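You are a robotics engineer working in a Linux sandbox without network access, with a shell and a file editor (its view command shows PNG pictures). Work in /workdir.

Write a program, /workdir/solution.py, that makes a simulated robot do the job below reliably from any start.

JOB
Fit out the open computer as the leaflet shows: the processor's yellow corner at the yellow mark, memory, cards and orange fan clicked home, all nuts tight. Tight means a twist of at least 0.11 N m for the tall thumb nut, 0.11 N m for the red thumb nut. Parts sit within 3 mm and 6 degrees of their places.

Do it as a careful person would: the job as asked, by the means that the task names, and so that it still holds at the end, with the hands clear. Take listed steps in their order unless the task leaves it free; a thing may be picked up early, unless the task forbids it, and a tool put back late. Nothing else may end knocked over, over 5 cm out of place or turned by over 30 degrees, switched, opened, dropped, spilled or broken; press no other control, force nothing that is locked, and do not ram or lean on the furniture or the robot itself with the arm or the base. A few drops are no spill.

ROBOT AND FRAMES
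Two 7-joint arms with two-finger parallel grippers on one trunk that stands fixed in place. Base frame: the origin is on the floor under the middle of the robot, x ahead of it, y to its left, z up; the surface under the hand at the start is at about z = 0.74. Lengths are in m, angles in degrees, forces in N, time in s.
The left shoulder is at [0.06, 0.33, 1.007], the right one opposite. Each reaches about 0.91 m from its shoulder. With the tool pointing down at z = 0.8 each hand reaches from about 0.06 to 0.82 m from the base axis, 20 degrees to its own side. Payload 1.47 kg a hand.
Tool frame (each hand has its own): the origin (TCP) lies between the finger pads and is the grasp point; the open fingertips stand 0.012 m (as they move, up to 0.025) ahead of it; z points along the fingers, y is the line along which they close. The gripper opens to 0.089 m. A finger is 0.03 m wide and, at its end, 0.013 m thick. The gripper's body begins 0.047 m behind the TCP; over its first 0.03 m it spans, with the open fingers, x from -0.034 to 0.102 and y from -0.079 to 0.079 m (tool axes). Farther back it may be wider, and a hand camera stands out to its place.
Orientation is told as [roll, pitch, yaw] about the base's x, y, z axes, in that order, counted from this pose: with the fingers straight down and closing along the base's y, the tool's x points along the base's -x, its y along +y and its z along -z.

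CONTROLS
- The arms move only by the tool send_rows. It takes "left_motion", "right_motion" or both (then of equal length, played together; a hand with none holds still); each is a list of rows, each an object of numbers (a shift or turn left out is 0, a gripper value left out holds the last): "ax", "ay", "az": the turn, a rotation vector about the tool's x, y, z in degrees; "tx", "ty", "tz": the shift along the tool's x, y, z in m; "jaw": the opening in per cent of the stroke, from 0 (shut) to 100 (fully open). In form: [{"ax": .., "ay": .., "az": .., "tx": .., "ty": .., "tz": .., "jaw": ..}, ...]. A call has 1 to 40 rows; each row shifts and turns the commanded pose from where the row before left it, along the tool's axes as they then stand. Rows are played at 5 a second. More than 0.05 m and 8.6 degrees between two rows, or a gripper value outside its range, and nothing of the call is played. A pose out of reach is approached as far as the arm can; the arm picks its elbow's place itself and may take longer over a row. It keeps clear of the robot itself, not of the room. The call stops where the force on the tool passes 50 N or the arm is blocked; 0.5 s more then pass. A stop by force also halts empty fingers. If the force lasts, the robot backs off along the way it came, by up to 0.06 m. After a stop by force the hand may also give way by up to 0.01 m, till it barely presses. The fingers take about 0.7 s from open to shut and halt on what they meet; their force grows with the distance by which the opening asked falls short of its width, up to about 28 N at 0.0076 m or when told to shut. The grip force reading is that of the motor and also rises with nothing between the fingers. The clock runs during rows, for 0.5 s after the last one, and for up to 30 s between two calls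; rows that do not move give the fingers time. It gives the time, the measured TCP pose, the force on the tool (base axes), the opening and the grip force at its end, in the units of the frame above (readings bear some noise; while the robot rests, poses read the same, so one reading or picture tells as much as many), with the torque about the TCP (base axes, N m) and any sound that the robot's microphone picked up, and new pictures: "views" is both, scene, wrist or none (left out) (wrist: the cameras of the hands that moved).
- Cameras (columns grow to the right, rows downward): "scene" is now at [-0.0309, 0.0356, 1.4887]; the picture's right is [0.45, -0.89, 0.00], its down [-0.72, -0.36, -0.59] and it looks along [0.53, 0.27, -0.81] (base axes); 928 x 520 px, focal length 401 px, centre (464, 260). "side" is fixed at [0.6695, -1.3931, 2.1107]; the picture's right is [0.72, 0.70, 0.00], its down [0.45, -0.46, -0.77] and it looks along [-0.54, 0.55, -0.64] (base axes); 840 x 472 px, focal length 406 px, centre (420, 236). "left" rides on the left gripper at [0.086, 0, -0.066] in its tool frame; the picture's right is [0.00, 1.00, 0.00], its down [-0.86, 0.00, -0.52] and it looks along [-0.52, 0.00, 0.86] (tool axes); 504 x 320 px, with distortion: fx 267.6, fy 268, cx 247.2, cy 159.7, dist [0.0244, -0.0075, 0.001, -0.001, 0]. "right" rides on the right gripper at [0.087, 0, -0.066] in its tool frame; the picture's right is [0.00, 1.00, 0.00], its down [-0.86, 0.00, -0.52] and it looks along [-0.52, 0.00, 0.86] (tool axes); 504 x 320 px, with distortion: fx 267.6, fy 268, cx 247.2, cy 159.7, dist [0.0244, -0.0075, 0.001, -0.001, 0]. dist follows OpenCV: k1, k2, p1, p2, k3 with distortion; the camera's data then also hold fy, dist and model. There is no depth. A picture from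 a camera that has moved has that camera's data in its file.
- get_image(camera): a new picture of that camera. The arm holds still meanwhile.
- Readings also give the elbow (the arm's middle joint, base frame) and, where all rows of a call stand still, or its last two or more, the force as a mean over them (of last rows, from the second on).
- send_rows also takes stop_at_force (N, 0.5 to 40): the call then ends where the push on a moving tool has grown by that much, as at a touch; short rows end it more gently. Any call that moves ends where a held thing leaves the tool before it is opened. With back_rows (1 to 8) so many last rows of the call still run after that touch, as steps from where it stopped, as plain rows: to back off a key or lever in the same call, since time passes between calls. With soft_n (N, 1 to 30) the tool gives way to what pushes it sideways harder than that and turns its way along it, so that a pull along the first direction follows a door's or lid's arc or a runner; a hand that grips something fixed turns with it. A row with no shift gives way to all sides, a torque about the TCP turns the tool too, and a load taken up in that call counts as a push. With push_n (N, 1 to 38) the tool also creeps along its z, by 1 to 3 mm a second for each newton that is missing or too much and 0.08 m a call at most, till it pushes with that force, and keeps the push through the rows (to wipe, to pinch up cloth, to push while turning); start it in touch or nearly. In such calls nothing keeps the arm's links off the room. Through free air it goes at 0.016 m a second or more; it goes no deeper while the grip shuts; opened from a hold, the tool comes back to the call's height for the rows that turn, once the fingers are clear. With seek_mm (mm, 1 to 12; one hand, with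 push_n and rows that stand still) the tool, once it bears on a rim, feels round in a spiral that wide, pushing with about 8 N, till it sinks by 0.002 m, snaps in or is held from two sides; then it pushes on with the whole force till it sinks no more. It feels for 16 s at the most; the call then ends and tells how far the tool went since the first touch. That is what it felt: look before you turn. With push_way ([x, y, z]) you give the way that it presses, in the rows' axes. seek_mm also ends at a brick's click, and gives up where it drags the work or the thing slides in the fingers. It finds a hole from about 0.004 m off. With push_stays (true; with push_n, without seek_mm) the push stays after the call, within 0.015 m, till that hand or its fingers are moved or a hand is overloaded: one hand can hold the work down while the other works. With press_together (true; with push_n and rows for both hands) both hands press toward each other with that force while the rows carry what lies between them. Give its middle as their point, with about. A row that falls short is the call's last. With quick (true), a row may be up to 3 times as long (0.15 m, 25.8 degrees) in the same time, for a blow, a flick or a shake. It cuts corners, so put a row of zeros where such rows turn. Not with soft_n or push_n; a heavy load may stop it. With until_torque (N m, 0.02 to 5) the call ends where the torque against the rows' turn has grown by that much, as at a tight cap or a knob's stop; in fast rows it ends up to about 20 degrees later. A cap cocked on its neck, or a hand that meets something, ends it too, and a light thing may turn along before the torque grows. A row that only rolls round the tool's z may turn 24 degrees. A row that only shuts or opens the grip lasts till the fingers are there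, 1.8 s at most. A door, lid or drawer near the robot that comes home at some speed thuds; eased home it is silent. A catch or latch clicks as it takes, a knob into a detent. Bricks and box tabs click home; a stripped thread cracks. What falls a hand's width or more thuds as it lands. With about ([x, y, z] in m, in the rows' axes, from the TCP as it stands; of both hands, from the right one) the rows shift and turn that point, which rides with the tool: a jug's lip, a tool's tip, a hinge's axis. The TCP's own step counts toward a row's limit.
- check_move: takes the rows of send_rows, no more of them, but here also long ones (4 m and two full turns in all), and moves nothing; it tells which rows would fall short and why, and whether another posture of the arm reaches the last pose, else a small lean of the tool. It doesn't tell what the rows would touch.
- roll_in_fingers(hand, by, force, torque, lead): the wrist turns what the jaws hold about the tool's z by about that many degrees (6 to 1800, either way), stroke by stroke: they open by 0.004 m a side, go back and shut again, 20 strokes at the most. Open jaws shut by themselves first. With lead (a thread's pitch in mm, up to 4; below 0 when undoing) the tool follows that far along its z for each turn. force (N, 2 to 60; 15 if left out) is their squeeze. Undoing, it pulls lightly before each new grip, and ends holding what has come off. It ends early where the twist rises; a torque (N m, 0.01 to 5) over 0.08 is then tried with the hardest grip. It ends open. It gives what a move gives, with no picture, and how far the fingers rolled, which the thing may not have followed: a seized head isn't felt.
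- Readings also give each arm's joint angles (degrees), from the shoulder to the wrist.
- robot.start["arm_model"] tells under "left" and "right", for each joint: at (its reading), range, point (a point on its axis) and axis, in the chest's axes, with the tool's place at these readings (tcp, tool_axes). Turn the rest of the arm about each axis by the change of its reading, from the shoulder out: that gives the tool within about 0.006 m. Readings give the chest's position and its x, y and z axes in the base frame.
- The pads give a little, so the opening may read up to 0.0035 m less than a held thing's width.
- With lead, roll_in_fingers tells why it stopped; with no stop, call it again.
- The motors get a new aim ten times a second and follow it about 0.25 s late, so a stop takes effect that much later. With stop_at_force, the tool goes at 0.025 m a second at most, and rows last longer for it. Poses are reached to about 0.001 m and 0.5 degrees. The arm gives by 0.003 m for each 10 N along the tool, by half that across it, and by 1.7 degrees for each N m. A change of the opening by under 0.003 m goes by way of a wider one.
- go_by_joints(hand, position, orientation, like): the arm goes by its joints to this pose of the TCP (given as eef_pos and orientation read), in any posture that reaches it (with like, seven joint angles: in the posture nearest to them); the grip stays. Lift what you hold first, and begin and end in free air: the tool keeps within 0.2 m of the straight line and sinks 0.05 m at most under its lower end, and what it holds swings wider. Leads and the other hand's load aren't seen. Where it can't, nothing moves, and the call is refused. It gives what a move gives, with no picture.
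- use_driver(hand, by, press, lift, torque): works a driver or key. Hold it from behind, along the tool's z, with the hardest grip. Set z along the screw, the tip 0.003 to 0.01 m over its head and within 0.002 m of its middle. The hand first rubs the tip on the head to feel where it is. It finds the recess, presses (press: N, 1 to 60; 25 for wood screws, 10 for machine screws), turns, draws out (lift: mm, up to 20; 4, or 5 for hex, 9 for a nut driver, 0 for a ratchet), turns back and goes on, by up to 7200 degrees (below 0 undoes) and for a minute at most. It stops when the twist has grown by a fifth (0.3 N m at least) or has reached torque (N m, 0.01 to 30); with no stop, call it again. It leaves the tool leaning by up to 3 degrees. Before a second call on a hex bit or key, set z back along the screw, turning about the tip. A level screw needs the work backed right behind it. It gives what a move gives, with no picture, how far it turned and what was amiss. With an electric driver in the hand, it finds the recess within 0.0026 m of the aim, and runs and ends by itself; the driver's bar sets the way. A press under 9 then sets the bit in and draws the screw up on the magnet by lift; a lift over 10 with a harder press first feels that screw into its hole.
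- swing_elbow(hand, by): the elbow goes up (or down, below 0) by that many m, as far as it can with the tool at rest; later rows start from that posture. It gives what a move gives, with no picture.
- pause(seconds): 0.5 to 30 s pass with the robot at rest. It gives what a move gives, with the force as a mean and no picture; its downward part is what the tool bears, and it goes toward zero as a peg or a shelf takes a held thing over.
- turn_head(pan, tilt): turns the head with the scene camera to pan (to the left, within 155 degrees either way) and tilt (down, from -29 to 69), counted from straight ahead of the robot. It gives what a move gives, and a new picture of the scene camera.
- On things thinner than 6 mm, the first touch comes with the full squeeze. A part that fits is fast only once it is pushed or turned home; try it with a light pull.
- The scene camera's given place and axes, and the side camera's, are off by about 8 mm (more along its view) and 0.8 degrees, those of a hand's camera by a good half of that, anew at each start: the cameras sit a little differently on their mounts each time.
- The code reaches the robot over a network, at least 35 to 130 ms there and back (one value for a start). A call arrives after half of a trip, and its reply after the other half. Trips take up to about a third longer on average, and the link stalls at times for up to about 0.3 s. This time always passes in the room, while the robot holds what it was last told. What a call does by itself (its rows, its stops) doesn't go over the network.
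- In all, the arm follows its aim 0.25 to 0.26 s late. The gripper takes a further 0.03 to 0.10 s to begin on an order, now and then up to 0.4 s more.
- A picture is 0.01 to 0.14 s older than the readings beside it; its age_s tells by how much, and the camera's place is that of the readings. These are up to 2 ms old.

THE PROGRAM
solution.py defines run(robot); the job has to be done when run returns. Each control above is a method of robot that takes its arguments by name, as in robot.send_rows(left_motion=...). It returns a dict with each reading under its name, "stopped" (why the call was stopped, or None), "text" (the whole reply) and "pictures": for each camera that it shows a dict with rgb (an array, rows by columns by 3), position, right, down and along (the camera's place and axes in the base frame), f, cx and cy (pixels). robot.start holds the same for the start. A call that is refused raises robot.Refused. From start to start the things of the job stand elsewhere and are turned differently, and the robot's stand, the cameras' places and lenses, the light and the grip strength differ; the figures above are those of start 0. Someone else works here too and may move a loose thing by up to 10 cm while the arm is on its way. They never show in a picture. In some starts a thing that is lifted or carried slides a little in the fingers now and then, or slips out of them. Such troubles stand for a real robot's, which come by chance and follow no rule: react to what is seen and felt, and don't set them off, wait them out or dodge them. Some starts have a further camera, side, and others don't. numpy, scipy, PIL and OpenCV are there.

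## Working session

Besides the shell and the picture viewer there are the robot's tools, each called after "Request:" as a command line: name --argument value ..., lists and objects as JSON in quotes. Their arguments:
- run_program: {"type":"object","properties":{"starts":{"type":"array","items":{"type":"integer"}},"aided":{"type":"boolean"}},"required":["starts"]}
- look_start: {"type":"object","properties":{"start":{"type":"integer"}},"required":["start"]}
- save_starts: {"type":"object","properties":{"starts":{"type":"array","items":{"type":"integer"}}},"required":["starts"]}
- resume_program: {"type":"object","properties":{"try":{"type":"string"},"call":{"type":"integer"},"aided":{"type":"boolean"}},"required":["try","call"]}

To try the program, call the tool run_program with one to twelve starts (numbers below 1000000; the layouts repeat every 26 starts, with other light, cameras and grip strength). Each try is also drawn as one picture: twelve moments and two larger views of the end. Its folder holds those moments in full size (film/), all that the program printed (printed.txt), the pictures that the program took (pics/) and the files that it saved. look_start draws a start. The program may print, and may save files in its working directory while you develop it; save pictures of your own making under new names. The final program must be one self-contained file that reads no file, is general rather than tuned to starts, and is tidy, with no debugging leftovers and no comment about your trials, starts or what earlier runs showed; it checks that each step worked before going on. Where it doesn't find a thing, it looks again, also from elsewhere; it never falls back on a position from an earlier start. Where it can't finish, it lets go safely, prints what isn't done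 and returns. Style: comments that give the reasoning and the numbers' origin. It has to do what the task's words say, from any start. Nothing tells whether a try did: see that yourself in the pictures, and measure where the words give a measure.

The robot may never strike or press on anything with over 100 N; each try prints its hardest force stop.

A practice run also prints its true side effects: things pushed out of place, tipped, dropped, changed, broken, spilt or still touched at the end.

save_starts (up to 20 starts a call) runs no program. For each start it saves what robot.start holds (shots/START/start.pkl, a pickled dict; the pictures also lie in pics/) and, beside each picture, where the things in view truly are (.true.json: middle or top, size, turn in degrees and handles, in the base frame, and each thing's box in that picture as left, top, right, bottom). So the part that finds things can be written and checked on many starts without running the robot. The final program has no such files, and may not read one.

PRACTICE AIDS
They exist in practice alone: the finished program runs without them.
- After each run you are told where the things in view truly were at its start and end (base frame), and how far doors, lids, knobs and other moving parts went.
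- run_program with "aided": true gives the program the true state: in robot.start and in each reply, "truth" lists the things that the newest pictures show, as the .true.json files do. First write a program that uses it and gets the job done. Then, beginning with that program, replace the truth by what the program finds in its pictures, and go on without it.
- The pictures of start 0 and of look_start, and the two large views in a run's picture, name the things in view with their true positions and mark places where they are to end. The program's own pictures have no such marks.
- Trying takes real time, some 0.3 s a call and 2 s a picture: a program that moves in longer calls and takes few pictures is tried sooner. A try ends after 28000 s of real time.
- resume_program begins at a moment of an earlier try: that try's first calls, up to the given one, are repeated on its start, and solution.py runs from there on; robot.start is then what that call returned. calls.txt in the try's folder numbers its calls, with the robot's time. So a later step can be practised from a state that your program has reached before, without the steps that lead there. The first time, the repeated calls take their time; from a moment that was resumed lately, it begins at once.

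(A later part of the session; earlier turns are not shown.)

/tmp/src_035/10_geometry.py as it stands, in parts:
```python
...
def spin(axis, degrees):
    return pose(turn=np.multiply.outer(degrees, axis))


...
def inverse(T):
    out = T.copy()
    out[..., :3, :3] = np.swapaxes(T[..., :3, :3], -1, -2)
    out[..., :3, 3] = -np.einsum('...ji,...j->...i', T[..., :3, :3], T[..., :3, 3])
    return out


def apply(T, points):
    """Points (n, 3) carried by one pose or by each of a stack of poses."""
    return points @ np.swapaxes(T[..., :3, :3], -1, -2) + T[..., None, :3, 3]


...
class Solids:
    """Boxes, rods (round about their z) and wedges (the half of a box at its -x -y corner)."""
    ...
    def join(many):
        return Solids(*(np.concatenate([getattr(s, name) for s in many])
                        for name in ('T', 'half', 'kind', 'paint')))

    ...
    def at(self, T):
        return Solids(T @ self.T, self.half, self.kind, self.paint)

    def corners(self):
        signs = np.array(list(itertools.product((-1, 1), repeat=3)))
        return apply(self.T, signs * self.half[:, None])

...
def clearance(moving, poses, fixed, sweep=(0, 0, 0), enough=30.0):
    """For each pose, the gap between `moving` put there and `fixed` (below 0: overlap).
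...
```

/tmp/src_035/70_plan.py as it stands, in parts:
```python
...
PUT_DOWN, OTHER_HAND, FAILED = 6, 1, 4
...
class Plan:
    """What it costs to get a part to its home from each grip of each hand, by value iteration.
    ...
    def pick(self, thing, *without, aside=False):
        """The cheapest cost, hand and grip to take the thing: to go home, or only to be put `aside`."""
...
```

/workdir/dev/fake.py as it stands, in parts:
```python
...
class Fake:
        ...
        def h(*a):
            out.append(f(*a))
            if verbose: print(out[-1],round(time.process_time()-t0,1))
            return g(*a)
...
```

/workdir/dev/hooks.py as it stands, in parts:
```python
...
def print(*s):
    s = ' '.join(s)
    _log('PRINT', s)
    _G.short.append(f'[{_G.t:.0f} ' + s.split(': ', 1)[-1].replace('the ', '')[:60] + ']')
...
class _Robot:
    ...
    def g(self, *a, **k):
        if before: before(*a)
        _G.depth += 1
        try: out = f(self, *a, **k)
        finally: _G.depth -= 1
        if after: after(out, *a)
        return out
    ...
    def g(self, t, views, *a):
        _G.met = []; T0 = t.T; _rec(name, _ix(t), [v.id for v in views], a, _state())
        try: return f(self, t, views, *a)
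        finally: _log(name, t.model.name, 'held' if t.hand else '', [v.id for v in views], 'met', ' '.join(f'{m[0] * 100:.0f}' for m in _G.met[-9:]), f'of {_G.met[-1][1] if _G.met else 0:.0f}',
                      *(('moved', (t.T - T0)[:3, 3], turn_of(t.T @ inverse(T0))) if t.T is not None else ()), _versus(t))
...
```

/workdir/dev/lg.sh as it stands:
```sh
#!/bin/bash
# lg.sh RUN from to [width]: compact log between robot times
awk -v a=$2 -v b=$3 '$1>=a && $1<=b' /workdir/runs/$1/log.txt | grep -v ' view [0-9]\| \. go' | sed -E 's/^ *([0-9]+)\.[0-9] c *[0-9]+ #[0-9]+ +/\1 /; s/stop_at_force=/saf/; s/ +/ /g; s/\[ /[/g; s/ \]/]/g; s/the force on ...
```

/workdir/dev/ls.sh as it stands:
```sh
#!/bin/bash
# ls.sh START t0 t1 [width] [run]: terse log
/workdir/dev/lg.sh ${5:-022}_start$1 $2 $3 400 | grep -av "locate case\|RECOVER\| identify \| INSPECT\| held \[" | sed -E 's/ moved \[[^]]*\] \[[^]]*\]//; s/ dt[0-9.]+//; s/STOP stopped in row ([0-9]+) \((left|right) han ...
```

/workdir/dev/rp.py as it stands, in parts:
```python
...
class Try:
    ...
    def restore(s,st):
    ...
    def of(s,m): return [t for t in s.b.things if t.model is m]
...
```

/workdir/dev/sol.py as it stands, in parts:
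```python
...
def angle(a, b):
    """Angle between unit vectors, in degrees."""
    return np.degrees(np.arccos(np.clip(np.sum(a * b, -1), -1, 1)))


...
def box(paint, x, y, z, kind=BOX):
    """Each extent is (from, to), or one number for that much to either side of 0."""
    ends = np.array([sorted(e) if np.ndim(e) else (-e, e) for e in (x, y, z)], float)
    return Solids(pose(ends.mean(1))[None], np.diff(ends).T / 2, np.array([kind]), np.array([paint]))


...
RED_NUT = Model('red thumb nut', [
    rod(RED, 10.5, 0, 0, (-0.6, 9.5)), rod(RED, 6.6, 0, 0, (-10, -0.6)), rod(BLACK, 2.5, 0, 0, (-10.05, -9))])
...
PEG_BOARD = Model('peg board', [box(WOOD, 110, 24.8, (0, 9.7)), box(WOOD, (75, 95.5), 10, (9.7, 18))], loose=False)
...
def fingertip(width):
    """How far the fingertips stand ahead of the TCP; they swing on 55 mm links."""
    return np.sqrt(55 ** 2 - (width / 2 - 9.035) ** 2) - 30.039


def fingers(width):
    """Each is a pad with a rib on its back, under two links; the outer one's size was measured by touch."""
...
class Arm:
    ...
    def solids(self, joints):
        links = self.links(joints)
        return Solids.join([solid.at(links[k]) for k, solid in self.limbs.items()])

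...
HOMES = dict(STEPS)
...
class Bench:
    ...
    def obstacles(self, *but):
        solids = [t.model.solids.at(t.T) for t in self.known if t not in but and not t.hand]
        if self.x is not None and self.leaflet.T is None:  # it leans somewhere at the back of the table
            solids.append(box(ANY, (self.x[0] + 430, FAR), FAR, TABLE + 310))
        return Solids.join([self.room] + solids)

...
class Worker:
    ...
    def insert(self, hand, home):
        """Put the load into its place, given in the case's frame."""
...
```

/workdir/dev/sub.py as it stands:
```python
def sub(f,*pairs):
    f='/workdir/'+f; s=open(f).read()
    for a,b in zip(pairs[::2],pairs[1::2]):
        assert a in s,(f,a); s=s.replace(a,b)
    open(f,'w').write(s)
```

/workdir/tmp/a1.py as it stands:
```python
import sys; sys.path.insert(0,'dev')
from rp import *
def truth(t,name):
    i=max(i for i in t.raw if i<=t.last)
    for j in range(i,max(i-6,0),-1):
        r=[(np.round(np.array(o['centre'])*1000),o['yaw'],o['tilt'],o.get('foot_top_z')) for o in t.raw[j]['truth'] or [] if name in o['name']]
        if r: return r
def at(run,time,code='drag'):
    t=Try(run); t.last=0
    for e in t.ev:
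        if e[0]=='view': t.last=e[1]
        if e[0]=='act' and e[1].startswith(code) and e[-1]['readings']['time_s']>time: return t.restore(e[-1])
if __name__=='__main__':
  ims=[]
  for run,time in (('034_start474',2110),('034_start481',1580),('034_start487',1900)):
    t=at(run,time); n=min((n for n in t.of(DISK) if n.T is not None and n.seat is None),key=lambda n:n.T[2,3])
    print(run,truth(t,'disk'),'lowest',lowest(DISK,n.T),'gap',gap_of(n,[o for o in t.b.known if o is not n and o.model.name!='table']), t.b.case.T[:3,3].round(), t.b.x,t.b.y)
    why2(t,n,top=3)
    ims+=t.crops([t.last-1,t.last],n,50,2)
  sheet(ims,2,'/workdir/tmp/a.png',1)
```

View /workdir/tmp/a.png

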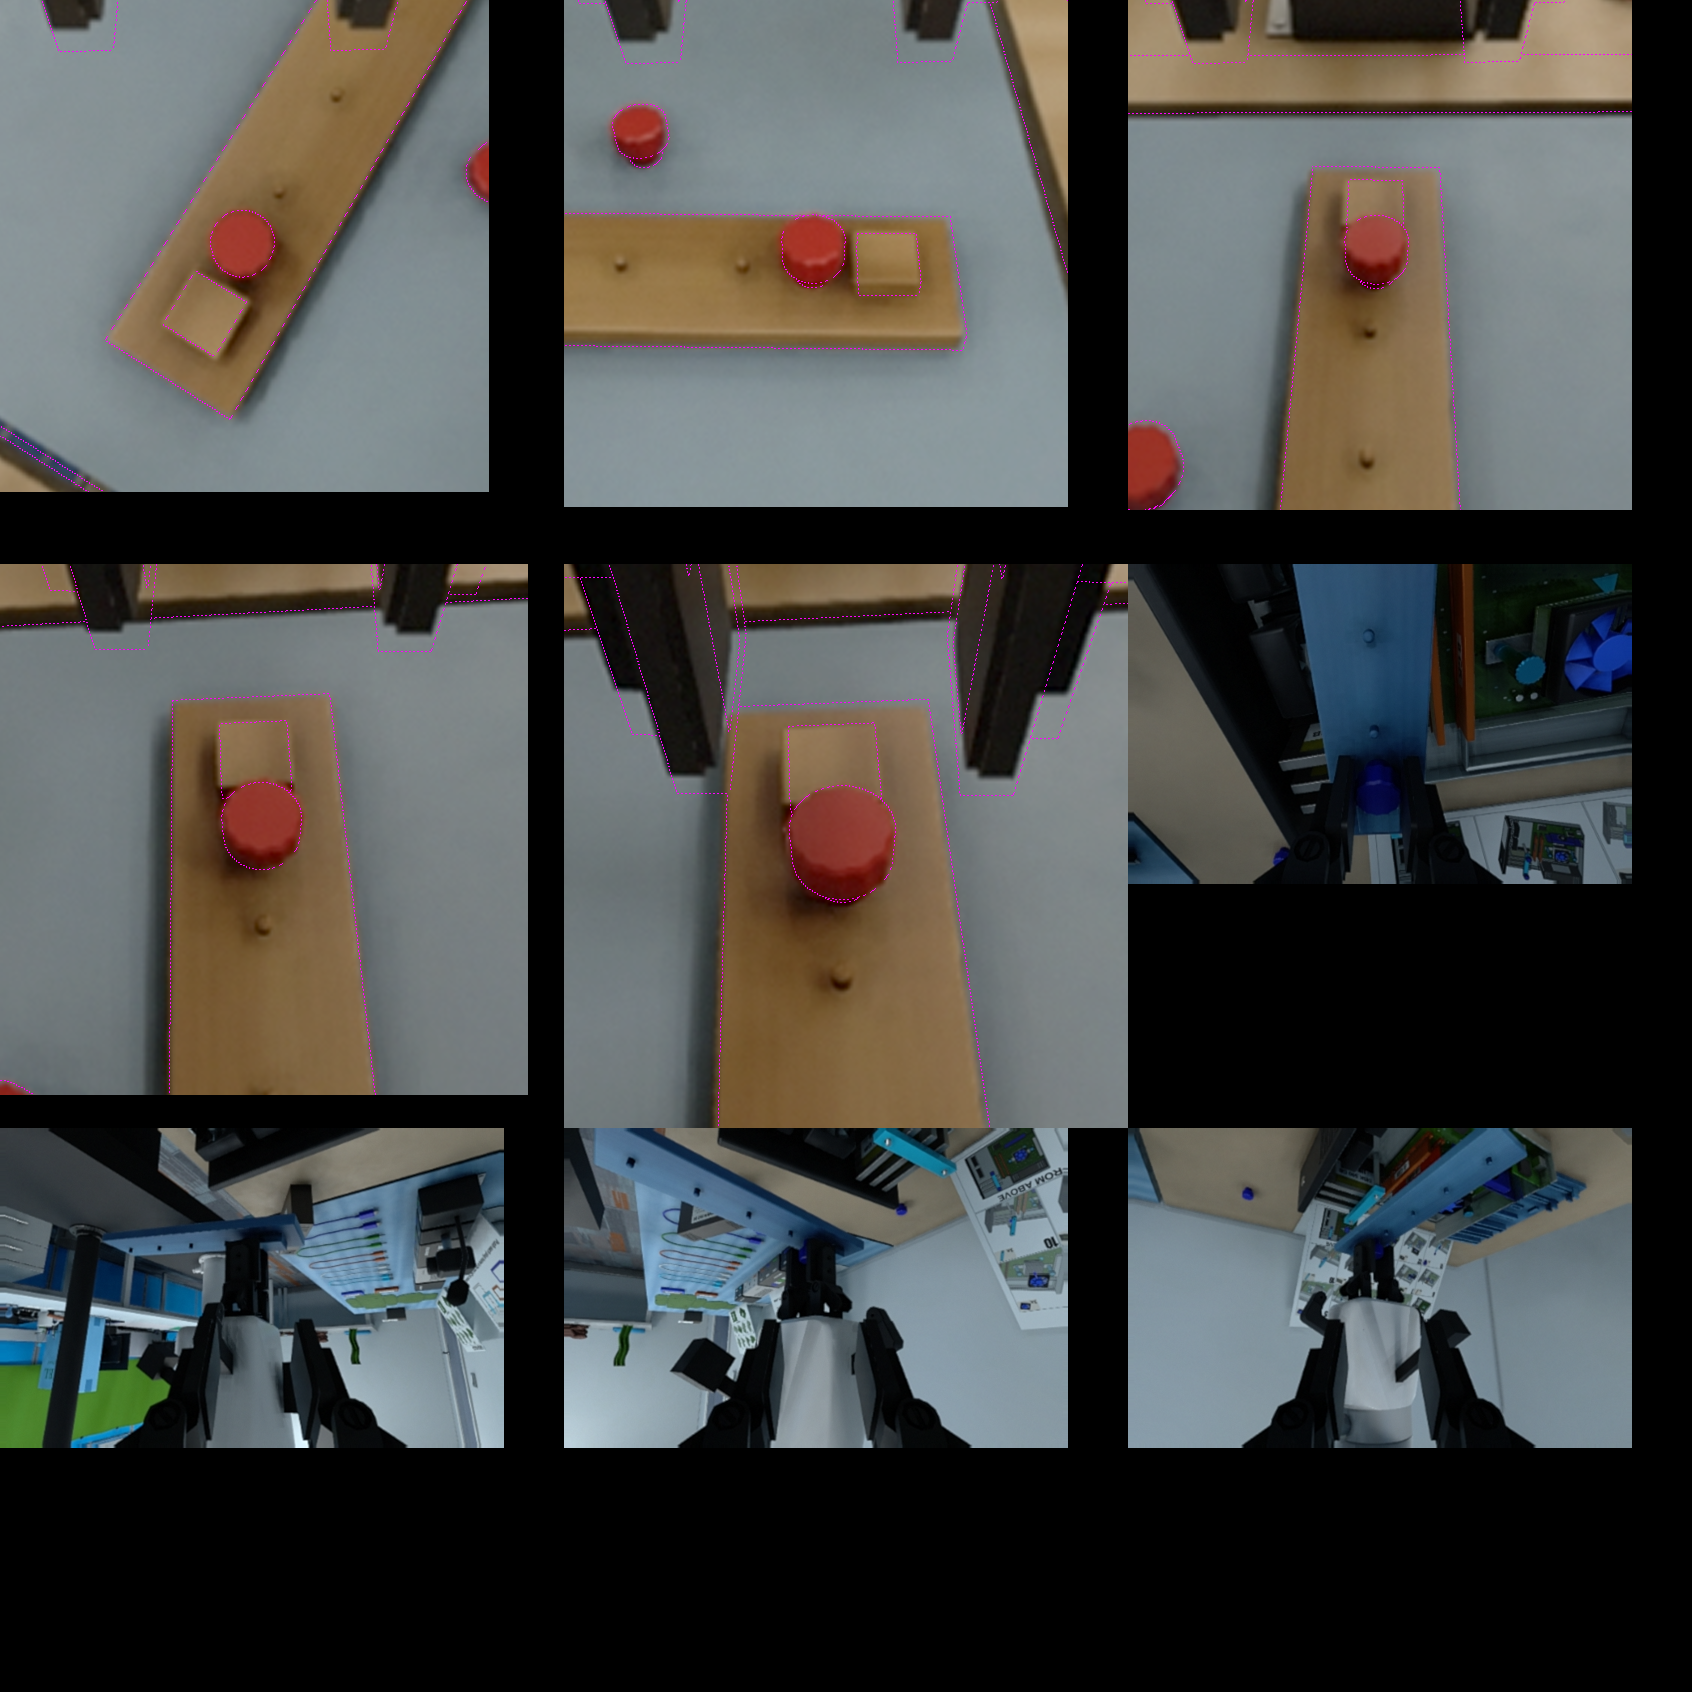

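```bash
cd /workdir && cat src/70_plan.py
```

```text
# ------------------------------------------------------------------- planning
# Costs are in points; one point is about as bad as 30 degrees of lean or a gap of only 2 mm.
PUT_DOWN, OTHER_HAND, FAILED = 6, 1, 4


def gaps(tools, width, fixed):
    """The room for a gripper that comes and goes open along its axis, and shut straight up.

    Moves are guarded, so the last 3 mm along the fingers need not be free.  Under an overhang,
    it can as a last resort first draw back the way it came.
    """
    tools = tools @ pose(-3 * Z)
    return np.minimum(clearance(gripper(width + 6), tools, fixed, -150 * tools[:, :3, 2], 8),
                      np.maximum(clearance(gripper(width), tools, fixed, 150 * Z, 8), -2))


def ease(parts, grips, fixed, hands=(), lean=58):
    """The cost of taking or leaving a part at these poses by these grips: for each hand, or for any.

    The gaps allow for 3 mm of play beside each finger, so as a last resort they may be a little below 0.
    """
    tools = parts @ grips['T']
    shape, widths = tools.shape[:-2], np.broadcast_to(grips['width'], tools.shape[:-2]).ravel()
    lever = norm((tools @ pose(15 * Z) - parts)[..., :2, 3]).ravel()
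    tools = tools.reshape(-1, 4, 4)
    tilt = angle(tools[:, :3, 2], -Z)
    cost = np.where(tilt < lean + 7, (tilt / 30) ** 2 + lever / 25, np.inf)
    reach = [np.maximum(hand.arm.excess(tools)[0], hand.arm.excess(shifted(tools, 35 * Z))[0]) < 0 for hand in hands]
    for width in np.unique(widths):
        some = np.flatnonzero(np.isfinite(cost) & (widths == width) & (np.any(reach, 0) if hands else True))
        gap = gaps(tools[some], width, fixed)
        cost[some] += np.where(gap < -2.5, np.inf, np.interp(gap, (-2.5, -0.5, 0, 2, 6), (40, 12, 4, 1, 0)))
    costs = np.where(reach, cost, np.inf) if hands else cost[None]
    for hand, cost in zip(hands, costs):
        some = np.flatnonzero(np.isfinite(cost))
        if len(some):
            T = tools[some]
            ends = [hand.arm.within_reach(end) for end in (shifted(T, 120 * Z), T @ pose(-150 * Z))]
            cost[some] += hand.arm.course(fixed, T, *ends)[1].min(1)
    return costs.reshape(len(costs), *shape)


def ease_down(parts, grips, fixed, hands=()):
    """As ease, for putting a part down; if need be it may drop the last 6 mm."""
    cost = ease(shifted(parts, Z), grips, fixed, hands)
    return cost if np.isfinite(cost).all() else np.minimum(cost, 5 + ease(shifted(parts, 7 * Z), grips, fixed, hands))


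def apart(grip, grips):
    """The cost of a second hand taking the part by each of the grips while the first has it by `grip`."""
    gap = np.full(len(grips), -1.0)
    for width in np.unique(grips['width']):
        some = np.flatnonzero((grips['width'] == width) & (angle(grips['T'][:, :3, 2], grip['T'][:3, 2]) > 55))
        gap[some] = clearance(gripper(width + 9), grips['T'][some], gripper(grip['width'] + 7).at(grip['T']), enough=8)
    return np.where(gap < 1, np.inf, np.interp(gap, (1, 3, 8), (4, 1.5, 0)))


def grip_of(hand):
    """The grip by which the hand has its load: the planned one, unless the load has plainly slid."""
    grip, slid = hand.grip[None].copy(), hand.load.T @ hand.grip['T']
    if norm(slid[:3, 3]) > 4 or norm(turn_of(slid)) > 7:
        grip['T'] = inverse(hand.load.T)
    return grip


class Plan:
    """What it costs to get a part to its home from each grip of each hand, by value iteration.

    From a grip, the part can be put in, put down on the table to be gripped anew, or handed over.
    """

    def __init__(self, bench, model, home):
        self.bench, self.model, self.kind, self.home = bench, model, KINDS[model], home
        self.grips = self.kind.grips
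        self.put_down = PUT_DOWN
        self.hand_over = 6 + 400 / model.radius  # the smaller the part, the less room there is for two grippers
        self.rests = self.rest_costs(self.grips)
        self.refresh()

    def refresh(self):
        self.inserts = self.insert_costs(self.grips).min(1)
        self.iterate()

    def insert_costs(self, grips):
        """By hand, by the turn in which the part goes in, and by grip."""
        bench = self.bench
        fixed = bench.obstacles(*(t for t in bench.lying if t.model is self.model))
        height = -2.5 if self.kind.clicks else self.kind.fall  # for a click the last 3 mm must be free as well
        homes = shifted(bench.case.T @ self.home @ self.kind.turns, height * Z)
        return ease(homes[:, None], grips, fixed, bench.hands, self.kind.lean)

    def rest_costs(self, grips):
        """By the side on which the part lies on a bare table, and by grip."""
        return ease_down(self.kind.rests[:, None], grips, FLOOR)[0]

    def iterate(self):
        fresh = self.grips['cost'] + np.array([[0], [OTHER_HAND]])
        self.onward = fresh + self.inserts  # for each hand that has just taken each grip
        for _ in range(3):
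            self.regrip = self.put_down + (self.rests + self.onward.min(0)).min(1, keepdims=True)
            value = np.minimum(self.inserts, (self.rests + self.regrip).min(0))
            if self.kind.pairs is not None:
                value = np.minimum(value, self.hand_over + (self.kind.pairs + self.onward[::-1, None]).min(2))
            self.onward = fresh + value

    def allow_handover(self):
        """The table of all pairs of grips takes seconds, so it is only made when it is needed."""
        if self.kind.pairs is None:
            self.kind.pairs = np.array([apart(grip, self.grips) for grip in self.grips], np.float32)
            self.iterate()

    def doubts(self, thing):
        """Extra cost for each hand's grips that are like ones which have failed on this thing."""
        cost = np.zeros(self.onward.shape)
        for hand, grip in thing.failed:
            unlike = np.min([norm((self.grips['T'] - T)[:, :3].reshape(-1, 12) * np.tile([1, 1, 1, 0.03], 3))
                             for T in grip['T'] @ spin(Z, (0, 180))], 0)
            cost[self.bench.hands.index(hand)] += FAILED * np.exp(-(unlike / 0.4) ** 2)
        return cost

    def pick(self, thing, *without, aside=False):
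        """The cheapest cost, hand and grip to take the thing: to go home, or only to be put `aside`."""
        bench = self.bench
        onward = self.doubts(thing) + (self.grips['cost'] + self.rests.min(0) if aside else self.onward)
        some = np.flatnonzero(np.isfinite(onward.min(0)))
        grips = np.tile(self.grips[some], (6 if self.kind.round else 1, 1))  # a nut can be gripped at any spin
        grips['T'] = spin(Z, 5 * np.arange(len(grips))[:, None]) @ grips['T']
        cost = onward[:, None, some] + ease(thing.T, grips, bench.obstacles(thing, *without), bench.hands)
        h, *g = np.unravel_index(cost.argmin(), cost.shape)
        return cost.min(), bench.hands[h], grips[tuple(g)]

    def spot(self, hand, aside=False):
        """The cost and pose of the best place on the table to put the hand's load down."""
        bench, grip = self.bench, grip_of(hand)
        costs = self.rest_costs(grip)[:, 0] + (0 if aside else self.regrip[:, 0])
        best = np.inf, None
        fixed = Solids.join([bench.obstacles(), *bench.bumps])
        grid = floor_grid(bench.x + (50, -50), bench.y + (50, -50), 25).reshape(-1, 3) * (1, 1, 0)
        ends = np.array([hand.tool, hand.tool if aside else bench.case.T @ self.home])
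        for r in np.argsort(costs)[:3]:
            if costs[r] >= best[0] - 2:
                break
            parts = (pose(grid)[:, None] @ spin(Z, range(0, 360, 30)) @ self.kind.rests[r]).reshape(-1, 4, 4)
            parts = parts[hand.arm.excess(parts @ grip['T'])[0] < -5]
            room, edge = bench.room_at(self.model, parts, fixed, 100 * Z)
            cost = (np.interp(room, (7, 15, 50), (99, 1.5, 0)) + np.interp(edge, (10, 20, 70), (99, 1.5, 0))
                    + self.put_down + norm((parts[:, None] - ends)[..., :2, 3]).sum(1) / 300)
            # What it costs to go on from there is bounded by reach alone, and the most promising are worked out.
            onward = np.zeros(self.onward.shape) if aside else self.onward
            some = np.argsort(self.rests[r] + onward.min(0))[:40]
            tools = parts[:, None] @ self.grips['T'][some]
            bound = cost + np.min([np.where(h.arm.excess(tools)[0] < -5, (self.rests[r] + o)[some], 50).min(1)
                                   for h, o in zip(bench.hands, onward)], 0) + self.rest_costs(grip)[r, 0]
            for few in np.array_split(np.argsort(bound)[:1500], 25):
                if not len(few) or bound[few[0]] > min(best[0] - 1, 90):
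                    break
                total = cost[few] + ease_down(parts[few], grip, fixed, [hand])[0]
                few, total = few[total < best[0]], total[total < best[0]]
                picks = ease(parts[few, None], self.grips[some], fixed, bench.hands)
                total += (picks + onward[:, None, some]).min((0, 2))
                if len(few) and total.min() < min(best[0], 90):
                    best = total.min(), parts[few[total.argmin()]]
        return best

    def meeting(self, giver):
        """The cost of handing the load over, the pose of the part for it, and the taker's grip.

        The tools point at each other across the robot's y axis, over the table and not high above it.
        """
        bench, held, taker = self.bench, grip_of(giver)[0], self.bench.other(giver)
        onward = (self.onward + self.doubts(giver.load))[bench.hands.index(taker)]
        costs = self.hand_over + apart(held, self.grips) + onward
        fixed = Solids.join([CLUTTER, bench.obstacles()])
        spots = pose([(max(bench.x[0] + 130, 440), y, HIGH + z) for y in (20, 120) for z in (70, 130)])
        turns = (spots[:, None, None] @ spin(Z, (0, 30, -30))[:, None] @ spin(Y, range(0, 360, 30))).reshape(-1, 4, 4)
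        best = np.inf, None, None
        for g in np.argsort(costs)[:12]:
            if costs[g] >= best[0] - 1.5:
                break
            grip = self.grips[g]
            across = unit(grip['T'][:3, 2] - held['T'][:3, 2]) * (1 if giver is bench.left else -1)
            parts = turns @ inverse(frame(unit(np.cross(across, (0.36, 0.48, 0.8))), across))
            cost, arms = costs[g] + (parts[:, 2, 3] - HIGH) / 200, []
            for hand, G in ((giver, held), (taker, grip)):
                tools = parts @ G['T']
                joints, strain = hand.arm.course(fixed, tools, tools @ pose(-APART * Z))
                cost += strain.min(1) + (1 + tools[:, 2, 2]) + 99 * (hand.arm.excess(tools)[0] > 0)
                cost += 99 * (clearance(gripper(G['width']), tools, fixed, -APART * tools[:, :3, 2]) < 12)
                arms.append([(hand.arm, q) for q in joints[range(len(parts)), strain.argmin(1)]])
            for k in np.argsort(cost)[:10]:
                one, two = (arm.solids(q) for arm, q in (a[k] for a in arms))
                if cost[k] < min(best[0], 90) and clearance(one, np.eye(4), two)[0] > 20:
                    best = cost[k], parts[k], grip
        return best
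```

```bash
cd /workdir && sed -n '/^class Hand/,$p' src/50_arms.py; sed -n '/^def fingertip/,$p' src/20_models.py
```

```text
class Hand:
    """One arm with its gripper and camera.  `readings` is shared by both hands."""

    def __init__(self, robot, name, readings):
        self.robot, self.name, self.readings = robot, name, readings
        self.arm = Arm(robot.start, name)
        self.aim = self.tool  # the commanded pose, from which rows count
        self.meant = self.aim  # the pose last asked for, which may be out of reach
        self.mount, self.gain = MOUNT.copy(), np.ones(3)
        self.load = self.grip = None
        self.pops = 0  # how often a part that had clicked home was heard to come out again

    @property
    def tool(self):
        position = 1000 * np.array(self.readings[self.name + '_eef_pos'])
        return tool_pose(position, self.readings[self.name + '_orientation'])

    @property
    def joints(self):
        return np.array(self.readings[self.name + '_joint angles'])

    @property
    def width(self):
        return float(np.clip(1000 * self.readings[self.name + '_width'], 0, STROKE))

    def body(self):
        """The gripper and its load, in the tool's frame."""
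        return Solids.join([gripper(self.width)] + ([self.load.model.solids.at(self.load.T)] if self.load else []))

    def heard(self, words):
        return words in self.readings['text']

    def hold(self, thing, grip, T):
        self.load, self.grip = thing, grip
        thing.hand, thing.T, thing.seat, thing.fast, thing.views, thing.stuck = self, T, None, False, [], 0

    def let_go(self):
        thing, self.load = self.load, None
        thing.hand, thing.T, thing.sure = None, self.tool @ thing.T, False
        return thing

    def call(self, control, aim=None, **arguments):
        """Give an order that moves this hand, by plan to `aim`; returns whether it was stopped."""
        try:
            self.readings.update(getattr(self.robot, control)(**arguments))
        except self.robot.Refused as reason:
            raise Refusal(f'the robot refused: {reason}') from reason
        self.pops += self.heard('pop')
        stopped = bool(self.readings['stopped']) or self.heard('leant on')
        self.aim = self.tool if stopped or aim is None else aim
        if self.load and (self.heard('left the tool') or self.width < self.grip['width'] * 0.4):
            thing = self.let_go()
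            thing.lose()
            raise Mishap(f'the {thing.model.name} slipped out of the fingers')
        return stopped

    def send(self, rows, aim=None, **more):
        return self.call('send_rows', aim, **{self.name + '_motion': rows}, **more)

    def go(self, goal, joints, halvings=3):
        """Go by the joints.  With a load the robot refuses some long swings that it takes in halves."""
        angles = Rotation.from_matrix((goal @ DOWN)[:3, :3]).as_euler('xyz', degrees=True)
        try:
            stopped = self.call('go_by_joints', goal, hand=self.name, position=(goal[:3, 3] / 1000).tolist(),
                                orientation=angles.tolist(), like=joints.tolist())
        except Refusal:
            if not halvings or np.abs(joints - self.joints).max() < 20:
                raise
            middle = (self.joints + joints) / 2
            self.go(self.arm.tool(middle), middle, halvings - 1)
            return self.go(goal, joints, halvings - 1)
        if stopped:
            raise Mishap('the arm was stopped on its way')

    def follow(self, path, **more):
        """Play rows through these poses; where the tool may give way, its aim is where it ends."""
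        steps = inverse(np.vstack([self.aim[None], path[:-1]])) @ path
        rows = [dict(zip(('tx', 'ty', 'tz', 'ax', 'ay', 'az'), row))
                for row in np.hstack([steps[:, :3, 3] / 1000, turn_of(steps)]).tolist()]
        return self.send(rows, None if 'push_n' in more else path[-1], **more)

    def slide(self, goal, touch=None, step=10):
        """Go straight to the goal in rows of `step` mm; returns whether a push of `touch` N stopped it.

        Where the line is out of reach, even at its start, the tool keeps as near to it as it can.
        """
        start = self.meant if np.allclose(self.arm.within_reach(self.meant), self.aim, atol=0.01) else self.aim
        way, self.meant = difference(goal, start), goal
        count = min(int(max(norm(way[:3]) / step, norm(way[3:]) / 6)) + 1, 40)
        path = self.arm.within_reach(nudged(start, np.outer(np.arange(1, count + 1) / count, way)))
        return self.follow(path, **({'stop_at_force': touch} if touch else {}))

    def jaw(self, width):
        self.send([{'jaw': float(min(100 * width / STROKE, 100))}], self.aim)

    def pushing(self, force, way=-Z):
        """The arguments for a call that keeps up this force in this direction (base axes)."""
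        return dict(push_n=force, push_way=(way @ self.aim[:3, :3]).tolist())

    def ease_off(self):
        """Give way after a push, which leaves the commanded pose 0.6 mm deeper than the tool for each N."""
        self.send([{}] * 6, soft_n=1, **self.pushing(3))

    def picture(self):
        return self.robot.get_image(camera=self.name)['pictures'][self.name]
def fingertip(width):
    """How far the fingertips stand ahead of the TCP; they swing on 55 mm links."""
    return np.sqrt(55 ** 2 - (width / 2 - 9.035) ** 2) - 30.039


def fingers(width):
    """Each is a pad with a rib on its back, under two links; the outer one's size was measured by touch."""
    y, tip = width / 2, fingertip(width)
    one = Solids.join([box(ANY, 16, (y, y + 6), (tip - 41, tip)), box(ANY, 9, (y, y + 12.5), (tip - 41, tip - 5)),
                       box(ANY, 15, (y, y + 20), (tip - 70, tip - 38)),
                       box(ANY, 11, (y, y + 36), (tip - 70, tip - 37))])
    return Solids.join([one, one.at(spin(Z, 180))])


# The gripper's body with its two outer knuckles, which stand out at any opening, and the wrist's end.
PALM = Solids.join([box(ANY, 8, 76, (-57, -43)), box(ANY, 8, 84, (-90, -57)), box(ANY, (-27, 36), 51, (-155, -47)),
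                    box(ANY, (-57, -27), 17, (-120, -84)), rod(ANY, 42, 0, 0, (-270, -155))])
CAMERA = Solids.join([box(ANY, (73, 111), 21, (-100, -67)), box(ANY, (36, 90), 17, (-128, -95))])
```

```bash
cd /workdir && dev/ls.sh 501 690 830 170 035 | grep -av "search\|view" | head -60; tail -5 runs/035_start501/calls.txt | cut -c1-250
```

```text
699 measure tall thumb nut [91, 92, 93] met 85 84 85 85 85 84 89 89 89 of 109 at [620 38 763] yaw -120 tilt 0
699 inspected tall thumb nut True at [620 38 763] yaw -120 tilt 0
699 TALL:L0
699 grip [0 1 0 0 0 -1 0 0 35] 17.4
703 l 1 [33] -> [622 36 894] [0 0 0] F [0 0 0] w34 
709 locate tall thumb nut [94] met 86 91 91 91 of 146 at [620 38 763] yaw -119 tilt 0
712 l 5 [0 0 44] saf4 -> [621 38 843] [0 0 -114] F [0 0 0] w34 
712 locate tall thumb nut [94, 95] met 81 92 92 92 of 184 at [621 38 763] yaw -118 tilt 0
717 l 19 [0 0 45] saf4 -> [620 37 797] [0 0 -114] F [0 0 0] w34 
718 l 1 [0] -> [620 37 797] [0 0 -114] F [0 0 0] w18 
721 l 13 [0 0 -122] saf16 -> [621 38 867] [0 0 -114] F [0 0 1] w0 row8 the held thing left the tool; the commanded pose is now the measured one
721 PRINT tall thumb nut: the tall thumb nut slipped out of the fingers
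723 l 3 [0 0 -20] saf16 -> [619 37 887] [0 0 -114] F [0 0 0] w0 
734 inspected tall thumb nut False at [623 38 763] yaw -67 tilt 0
746 measure tall thumb nut [100, 101, 102] met 64 66 63 65 64 66 73 75 74 of 107 at [621 38 763] yaw -67 tilt 0
746 inspected tall thumb nut True at [621 38 763] yaw -67 tilt 0
746 TALL:L0
746 grip [0 1 0 0 0 -1 0 0 35] 17.4
752 l 1 [33] -> [619 38 894] [0 0 -150] F [0 0 0] w32 
754 locate tall thumb nut [103] met 86 82 82 83 of 148 at [622 39 763] yaw -67 tilt 0
757 l 5 [0 0 45] saf4 -> [623 38 843] [0 0 -62] F [0 0 0] w32 
757 locate tall thumb nut [103, 104] met 86 84 85 83 of 185 at [622 39 763] yaw -67 tilt 0
762 l 19 [0 0 45] saf4 -> [622 39 798] [0 0 -62] F [0 0 0] w32 
763 l 1 [0] -> [622 39 797] [0 0 -62] F [0 0 0] w17 
765 l 13 [0 0 -123] saf16 -> [622 39 832] [0 0 -62] F [0 0 0] w0 row5 the held thing left the tool; the commanded pose is now the measured one
765 PRINT tall thumb nut: the tall thumb nut slipped out of the fingers
768 l 6 [0 0 -55] saf16 -> [623 40 891] [0 0 -62] F [0 0 0] w0 
780 inspected tall thumb nut False at [622 37 763] yaw -7 tilt 0
793 measure tall thumb nut [109, 110, 111] met 60 60 62 59 61 60 81 82 86 of 106 at [621 37 763] yaw -7 tilt 0
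793 inspected tall thumb nut True at [621 37 763] yaw -7 tilt 0
793 TALL:L0
793 grip [0 1 0 0 0 -1 0 0 35] 17.4
798 l 1 [33] -> [619 38 894] [0 0 -150] F [0 0 0] w33 
803 locate tall thumb nut [112] met 84 89 88 86 of 147 at [621 37 763] yaw -7 tilt 0
806 l 5 [0 0 44] saf4 -> [621 39 842] [0 0 -2] F [0 0 0] w33 
806 locate tall thumb nut [112, 113] met 88 88 88 89 of 185 at [621 37 763] yaw -7 tilt 0
810 l 19 [0 0 45] saf4 -> [621 37 797] [0 0 -2] F [0 0 0] w33 
811 l 1 [0] -> [621 37 798] [0 0 -2] F [0 0 0] w18 
814 l 13 [0 0 -123] saf16 -> [621 38 842] [0 0 -2] F [0 0 0] w0 row6 the held thing left the tool; the commanded pose is now the measured one
814 PRINT tall thumb nut: the tall thumb nut slipped out of the fingers
816 l 5 [0 0 -45] saf16 -> [623 37 888] [0 0 -2] F [0 0 0] w0 
828 inspected tall thumb nut False at [623 36 763] yaw -95 tilt 0
854 2393.0 s send_rows
855 2393.1 s get_image
856 2394.9 s send_rows
857 2395.0 s get_image
858 2400.7 s go_by_joints
```

```bash
cd /workdir && dev/ls.sh 500 1100 1170 150 035 | grep -av "search\|view" | head -24; echo; dev/ls.sh 507 1200 1270 150 035 | grep -av "search\|view" | head -24; echo;  dev/ls.sh 507 940 1060 150 035 | grep -a "pop\|snap\|PRESS\|=====" | head; grep -a "pop" runs/035_start5*/log.txt | cut -c1-260 | head
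```

```text
1101 l 4 [0 0 -31] saf16 -> [370 365 887] [0 0 -90] F [0 0 0] w16 
1101 locate_seated network card [119, 120] met 59 77 71 74 of 65 at [369 366 786] yaw -90 tilt 0
1101 is_home True [0 0 0] 0.21399921654787432
1101 is_home True [0 0 0] 0.21399921654787432
1101 ===== graphics card
1101 GRAP:L0
1101 grip [0 1 0 0 0 -1 5 -1 27] 14.8
1105 l 1 [30] -> [370 365 886] [0 0 -90] F [0 0 0] w30 
1107 locate graphics card [121] met 85 84 of 75 at [521 530 784] yaw -85 tilt 0
1109 l 4 [-1 0 31] saf4 -> [521 524 855] [0 0 -84] F [0 0 0] w30 
1109 locate graphics card [121, 122] met 78 83 of 153 at [522 530 784] yaw -85 tilt 0
1113 l 18 [0 0 45] saf4 -> [521 526 812] [0 0 -84] F [0 0 0] w30 
1114 l 1 [0] -> [521 526 812] [0 0 -84] F [-1 0 0] w15 
1119 l 12 [0 0 -112] saf16 -> [520 525 925] [0 0 -84] F [0 0 -1] w15 
1119 I0
1124 l 9 [0 0 86] saf4 -> [412 326 865] [0 0 -90] F [0 0 -1] w15 row7 touch
1124 PRINT graphics card: the graphics card met something above its place
1127 l 6 [0 0 -58] saf16 -> [412 325 925] [0 0 -89] F [1 -1 -2] w15 
1127 HELD?
1142 I0
1165 l 9 [1 0 86] saf4 -> [413 325 838] [0 0 -90] F [0 0 -1] w15 
1166 l 1 [0 0 8] saf4 -> [414 327 829] [0 0 -90] F [0 0 0] w15 

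1201 l 1 [30] -> [312 384 888] [0 -15 -90] F [0 0 0] w31 
1204 locate graphics card [140] met 79 78 of 77 at [469 523 783] yaw -84 tilt 0
1206 l 3 [-2 0 24] saf4 -> [469 517 864] [0 0 -83] F [0 0 0] w31 
1206 locate graphics card [140, 141] met 79 80 of 158 at [469 523 784] yaw -84 tilt 0
1211 l 18 [0 0 45] saf4 -> [468 518 821] [0 0 -83] F [0 0 0] w31 
1212 l 1 [0] -> [468 518 820] [0 0 -83] F [-1 0 0] w14 
1217 l 12 [0 0 -113] saf16 -> [468 517 934] [0 0 -83] F [0 0 -1] w14 
1217 I0
1222 l 9 [0 0 86] saf4 -> [354 324 875] [0 0 -90] F [0 0 0] w14 row7 touch
1222 PRINT graphics card: the graphics card met something above its place
1225 l 6 [0 0 -57] saf16 -> [353 323 934] [0 0 -90] F [0 0 0] w14 
1225 HELD?
1241 I1
1263 l 9 [-1 0 86] saf4 -> [354 322 845] [0 1 -90] F [0 0 -1] w14 
1265 l 1 [0 0 8] saf4 -> [354 321 837] [0 1 -90] F [0 -1 -1] w14 
1268 l 16 [0 0 17] saf4 -> [353 320 823] [0 0 -90] F [0 -2 -3] w14 row14 touch

954 l 8 soft_n=2 push_n=15 -> [453 241 800] [0 -15 179] F [0 0 12] w6 heard: snap
962 ===== memory stick
996 l 16 [4 0 16] saf4 -> [470 217 794] [0 -14 179] F [2 -1 -1] w6 STOP heard: snap | stopped in row 16 (left hand): touch
999 l 1 [12] -> [469 217 792] [0 -15 179] F [0 0 0] w11 heard: pop
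1004 ===== orange fan
1013 PRESS
1039 ===== memory stick
1051 PRESS
runs/035_start507/log.txt: 999.2 c 238 #321      . se l 1 [0. 0. 0.] [12.4]  -> [469.7 217.5 792.6] [ -0.1 -15.2 179.7] F [-0.8  0.3  0.1] w11.8 dt1.4  heard: pop
```

```bash
cd /workdir && python3 - <<'E'
import sys; sys.path.insert(0,'dev')
from sub import sub
sub('src/70_plan.py', '''def ease(parts, grips, fixed, hands=(), lean=58):''', '''def nips(tools, width, fixed):
    """Whether the very tips of the fingers, having passed something while open, would shut on it as well.

    A light thing of the same width as the part would come along.  The margins are the pads' give
    and the error of the height.
    """
    tip = fingertip(width)
    pads = [box(ANY, 17, (y, y + 6), (tip - 5, tip + 1.5)) for y in (width / 2 - 2, width / 2 + 3)]
    shut, ajar = (clearance(Solids.join([pad, pad.at(spin(Z, 180))]), tools, fixed, enough=2) for pad in pads)
    return (shut < 0) & (ajar > 0)


def ease(parts, grips, fixed, hands=(), lean=58):''',
'''        cost = onward[:, None, some] + ease(thing.T, grips, bench.obstacles(thing, *without), bench.hands)
''','''        fixed = bench.obstacles(thing, *without)
        cost = onward[:, None, some] + ease(thing.T, grips, fixed, bench.hands)
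        for width in np.unique(grips['width']):
            alike = (grips['width'] == width) & np.isfinite(cost).any(0)
            cost[:, alike] += NIPPING * nips(thing.T @ grips['T'][alike], width, fixed)
''', 'PUT_DOWN, OTHER_HAND, FAILED = 6, 1, 4', 'PUT_DOWN, OTHER_HAND, FAILED, NIPPING = 6, 1, 4, 12')
E
dev/build.sh; sed -n '/^def clearance/,/^def /p' src/10_geometry.py
cat > tmp/b2.py <<'E'
import sys; sys.path.insert(0,'dev'); sys.path.insert(0,'tmp')
from a1 import *
import fake
t=at('035_start500',1480,'red')
n=min((n for n in t.of(RED_NUT) if n.T is not None),key=lambda n:abs(n.T[0,3]-665))
pb=t.of(PEG_BOARD)[0]
p=Plan(t.b,RED_NUT,HOMES[RED_NUT]); c,h,g=p.pick(n)
T=inverse(pb.T)@n.T@g['T']; print(c,h.name,T.round(2), apply(T,fingers(21).corners()[0]).round(1))
E
python3 tmp/b2.py
```

```text
def clearance(moving, poses, fixed, sweep=(0, 0, 0), enough=30.0):
    """For each pose, the gap between `moving` put there and `fixed` (below 0: overlap).

    All solids count as boxes, and `moving` is smeared along its `sweep` vector (base axes).
    The gap is the widest along the 15 separating axes, and is told up to `enough`.
    """
    poses = poses.reshape(-1, 4, 4)
    out = np.full(len(poses), float(enough))
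    sweep = np.broadcast_to(np.asarray(sweep, float) / 2, (len(poses), 3))
    T = poses[:, None] @ moving.T
    centre = T[..., :3, 3] + sweep[:, None]
    extent = np.einsum('pmij,mj->pmi', np.abs(T[..., :3, :3]), moving.half) + np.abs(sweep[:, None])
    other = np.einsum('fij,fj->fi', np.abs(fixed.T[:, :3, :3]), fixed.half) + enough
    near = np.ones(centre.shape[:2] + (len(fixed),), bool)
    for i in range(3):
        near &= np.abs(centre[..., i, None] - fixed.T[:, i, 3]) < extent[..., i, None] + other[:, i]
    pairs = np.argwhere(near)
    for first in range(0, len(pairs), 20000):  # in pieces, to bound the memory
        p, m, f = pairs[first:first + 20000].T
        into = np.swapaxes(fixed.T[f, :3, :3], 1, 2)
        R = (into @ T[p, m, :3, :3]).transpose(1, 2, 0)
        c = np.einsum('nij,nj->in', into, centre[p, m] - fixed.T[f, :3, 3])
        s = np.einsum('nij,nj->in', into, sweep[p])
        a, b, A = fixed.half[f].T, moving.half[m].T, np.abs(R)
        gap = np.maximum((np.abs(c) - np.abs(s) - a - (A * b).sum(1)).max(0),
                         (np.abs((R * c[:, None]).sum(0)) - np.abs((R * s[:, None]).sum(0))
                          - b - (A * a[:, None]).sum(0)).max(0))
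        for i, j in itertools.product(range(3), repeat=2):
            u, v, x, y = (i + 1) % 3, (i + 2) % 3, (j + 1) % 3, (j + 2) % 3
            wide = (np.abs(c[v] * R[u, j] - c[u] * R[v, j]) - np.abs(s[v] * R[u, j] - s[u] * R[v, j])
                    - a[u] * A[v, j] - a[v] * A[u, j] - b[x] * A[i, y] - b[y] * A[i, x])
            length = np.hypot(R[u, j], R[v, j])
            gap = np.maximum(gap, np.where(length > 0.05, wide / np.maximum(length, 0.05), -1e6))
        np.minimum.at(out, p, gap)
    return out
8.89251855870785 left [[ 0.78  0.59  0.21 57.38]
 [ 0.57 -0.81  0.15 -2.34]
 [ 0.26  0.   -0.97 44.66]
 [ 0.    0.    0.    1.  ]] [[ 47.8 -22.4  56. ]
 [ 56.4 -16.1  16.4]
 [ 51.4 -27.3  56. ]
 [ 59.9 -21.   16.4]
 [ 72.7  -4.1  64.3]
 [ 81.3   2.2  24.7]
 [ 76.3  -8.9  64.3]
 [ 84.8  -2.7  24.7]]
```

```bash
cd /workdir && grep -n "'act'" -B12 -A6 dev/hooks.py | head -90; for s in 500 501 502 503 504 505 506 507 508 509 510 511; do echo -n "$s: torque "; grep -ac "rose to the torque" runs/035_start$s/log.txt | tr '\n' ' '; echo -n " snaps "; grep -a "heard:.*snap" runs/035_start$s/log.txt | wc -l | tr '\n' ' '; echo -n " crack/thud "; grep -a "heard:.*\(crack\|thud\)" runs/035_start$s/log.txt | wc -l | tr '\n' ' '; grep -a "locate_nut" runs/035_start$s/log.txt | tail -2 | sed -E 's/.* at (\[[^]]*\]).*/\1/' | tr '\n' ' '; echo; done
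```

```text
78-    f = getattr(Eyes, name)
79-    def g(self, t, views, *a):
80-        _G.met = []; T0 = t.T; _rec(name, _ix(t), [v.id for v in views], a, _state())
81-        try: return f(self, t, views, *a)
82-        finally: _log(name, t.model.name, 'held' if t.hand else '', [v.id for v in views], 'met', ' '.join(f'{m[0] * 100:.0f}' for m in _G.met[-9:]), f'of {_G.met[-1][1] if _G.met else 0:.0f}',
83-                      *(('moved', (t.T - T0)[:3, 3], turn_of(t.T @ inverse(T0))) if t.T is not None else ()), _versus(t))
84-    setattr(Eyes, name, g)
85-for _n in ('locate', 'locate_held', 'locate_seated', 'locate_nut', 'measure'): _locating(_n)
86-_wrap(Eyes, 'identify', lambda views, wanted, near=None, patient=1: (_rec('identify', [_ix(t) for t in wanted], [v.id for v in views], near, _state()), _log('identify', [v.id for v in views], near)))
87-_wrap(Eyes, 'inspect', lambda t: (_rec('inspect', _ix(t), _G.views, None, _state()), _log('INSPECT', t.model.name)), lambda out, t: _log('inspected', t.model.name, t.sure, _versus(t)))
88-_wrap(Eyes, 'inspect_held', lambda h: _act('held?'))
89-_wrap(Eyes, 'survey', None, lambda out: _rec('surveyed', _state()))
90:def _act(s): _G.short.append(s); _log(s.upper()); _rec('act', s, _state())
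91-_wrap(Worker, 'take', lambda h, t, g: (_act(('>' if t.hand else t.model.name[:4] + ':') + h.name[0].upper() + _tilt(_G.bench.place(t) @ g['T'])), _log('grip', g['T'][:3, 1:].T.ravel(), g['width'])))
92-_wrap(Worker, 'put_down', lambda h, p: _act('v' + _tilt(p @ inverse(h.load.T))))
93-_wrap(Worker, 'insert', lambda h, p: _act('i' + _tilt(_G.bench.case.T @ p @ inverse(h.load.T))))
94-_wrap(Worker, 'press', lambda *a: _act('press'))
95-_wrap(Worker, 'drag', lambda *a: _act('drag'))
96-_wrap(Worker, 'screw', lambda *a: _act('s'), lambda out, *a: _log('screwed', out))
500: torque 6  snaps 5  crack/thud 0 [507.8 174.9 836.8] [603.2 175.1 835.9] 
501: torque 6  snaps 5  crack/thud 2 [543.8 194.7 837.5] [638.6 202.8 836.1] 
502: torque 6  snaps 5  crack/thud 0 [474.6 163.1 836.9] [569.3 164.6 836.3] 
503: torque 6  snaps 5  crack/thud 0 [542.6 223.3 836.9] [637.3 233.1 836.5] 
504: torque 6  snaps 5  crack/thud 0 [454.8 229.4 837.2] [550.7 229.6 836.2] 
505: torque 6  snaps 5  crack/thud 0 [492.5 261.9 837. ] [589.2 258.6 836.3] 
506: torque 6  snaps 5  crack/thud 0 [530.7 228.3 837. ] [626.2 219.5 836.6] 
507: torque 6  snaps 6  crack/thud 0 [449.1 173.9 837.3] [544.9 173.  837.3] 
508: torque 6  snaps 5  crack/thud 0 [496.5 223.7 836.8] [592.3 222.7 836.4] 
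509: torque 6  snaps 5  crack/thud 0 [485.9 184.6 837.2] [581.4 190.8 836.4] 
510: torque 6  snaps 5  crack/thud 0 [483.5 237.3 837.4] [578.5 226.9 836.1] 
511: torque 6  snaps 5  crack/thud 0 [590.6 217.4 837.3] [686.7 214.6 836. ] 
```

```bash
cd /workdir && cat > tmp/b3.py <<'E'
import sys; sys.path.insert(0,'dev'); sys.path.insert(0,'tmp')
from a1 import *
for run in sys.argv[1:]:
    t=Try(run); acts=[e for e in t.ev if e[0]=='act']; n=0
    for a,b in zip(acts,acts[1:]):
        if ':' in a[1] and a[1][0]!='>':
            held=[(k,x[2]) for k,x in enumerate(b[-1]['things']) if x[2]]
            if not held: continue
            k,h=held[0]; g=b[-1]['hands'][h][1]; t.restore(a[-1]); th=t.b.things[k]
            if th.T is None or th.hand: continue
            n+=1
            if nips((th.T@g['T'])[None],g['width'],t.b.obstacles(th))[0]:
                p=Plan(t.b,th.model,HOMES[th.model]); c,hh,gg=p.pick(th)
                print(run,round(a[-1]['readings']['time_s']),a[1],'nips ->',round(c,1),hh.name,round(angle((th.T@gg['T'])[:3,2],-Z)),gg['width'],'still',nips((th.T@gg['T'])[None],gg['width'],t.b.obstacles(th))[0],[o.model.name for o in t.b.known if o is not th and not o.hand and nips((th.T@g['T'])[None],g['width'],o.model.solids.at(o.T))[0]],flush=True)
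    print(run,n,'picks',flush=True)
E
(timeout 280 python3 tmp/b3.py 035_start50{0,1,2,3,4,5} > tmp/b3a.txt 2>&1 &) ; timeout 280 python3 tmp/b3.py 035_start50{6,7,8,9} 035_start51{0,1} > tmp/b3b.txt 2>&1; sleep 3; cat tmp/b3a.txt tmp/b3b.txt | cut -c1-200
```

```text
035_start500 1485 red :R0 nips -> 8.9 left 15 21.0 still False ['peg board']
035_start500 24 picks
035_start501 26 picks
035_start502 24 picks
035_start503 21 picks
035_start504 1220 netw:L12 nips -> inf left 99 8.0 still False ['rack']
035_start504 20 picks
035_start506 21 picks
035_start507 20 picks
035_start508 20 picks
035_start509 22 picks
035_start510 20 picks
035_start511 21 picks
```

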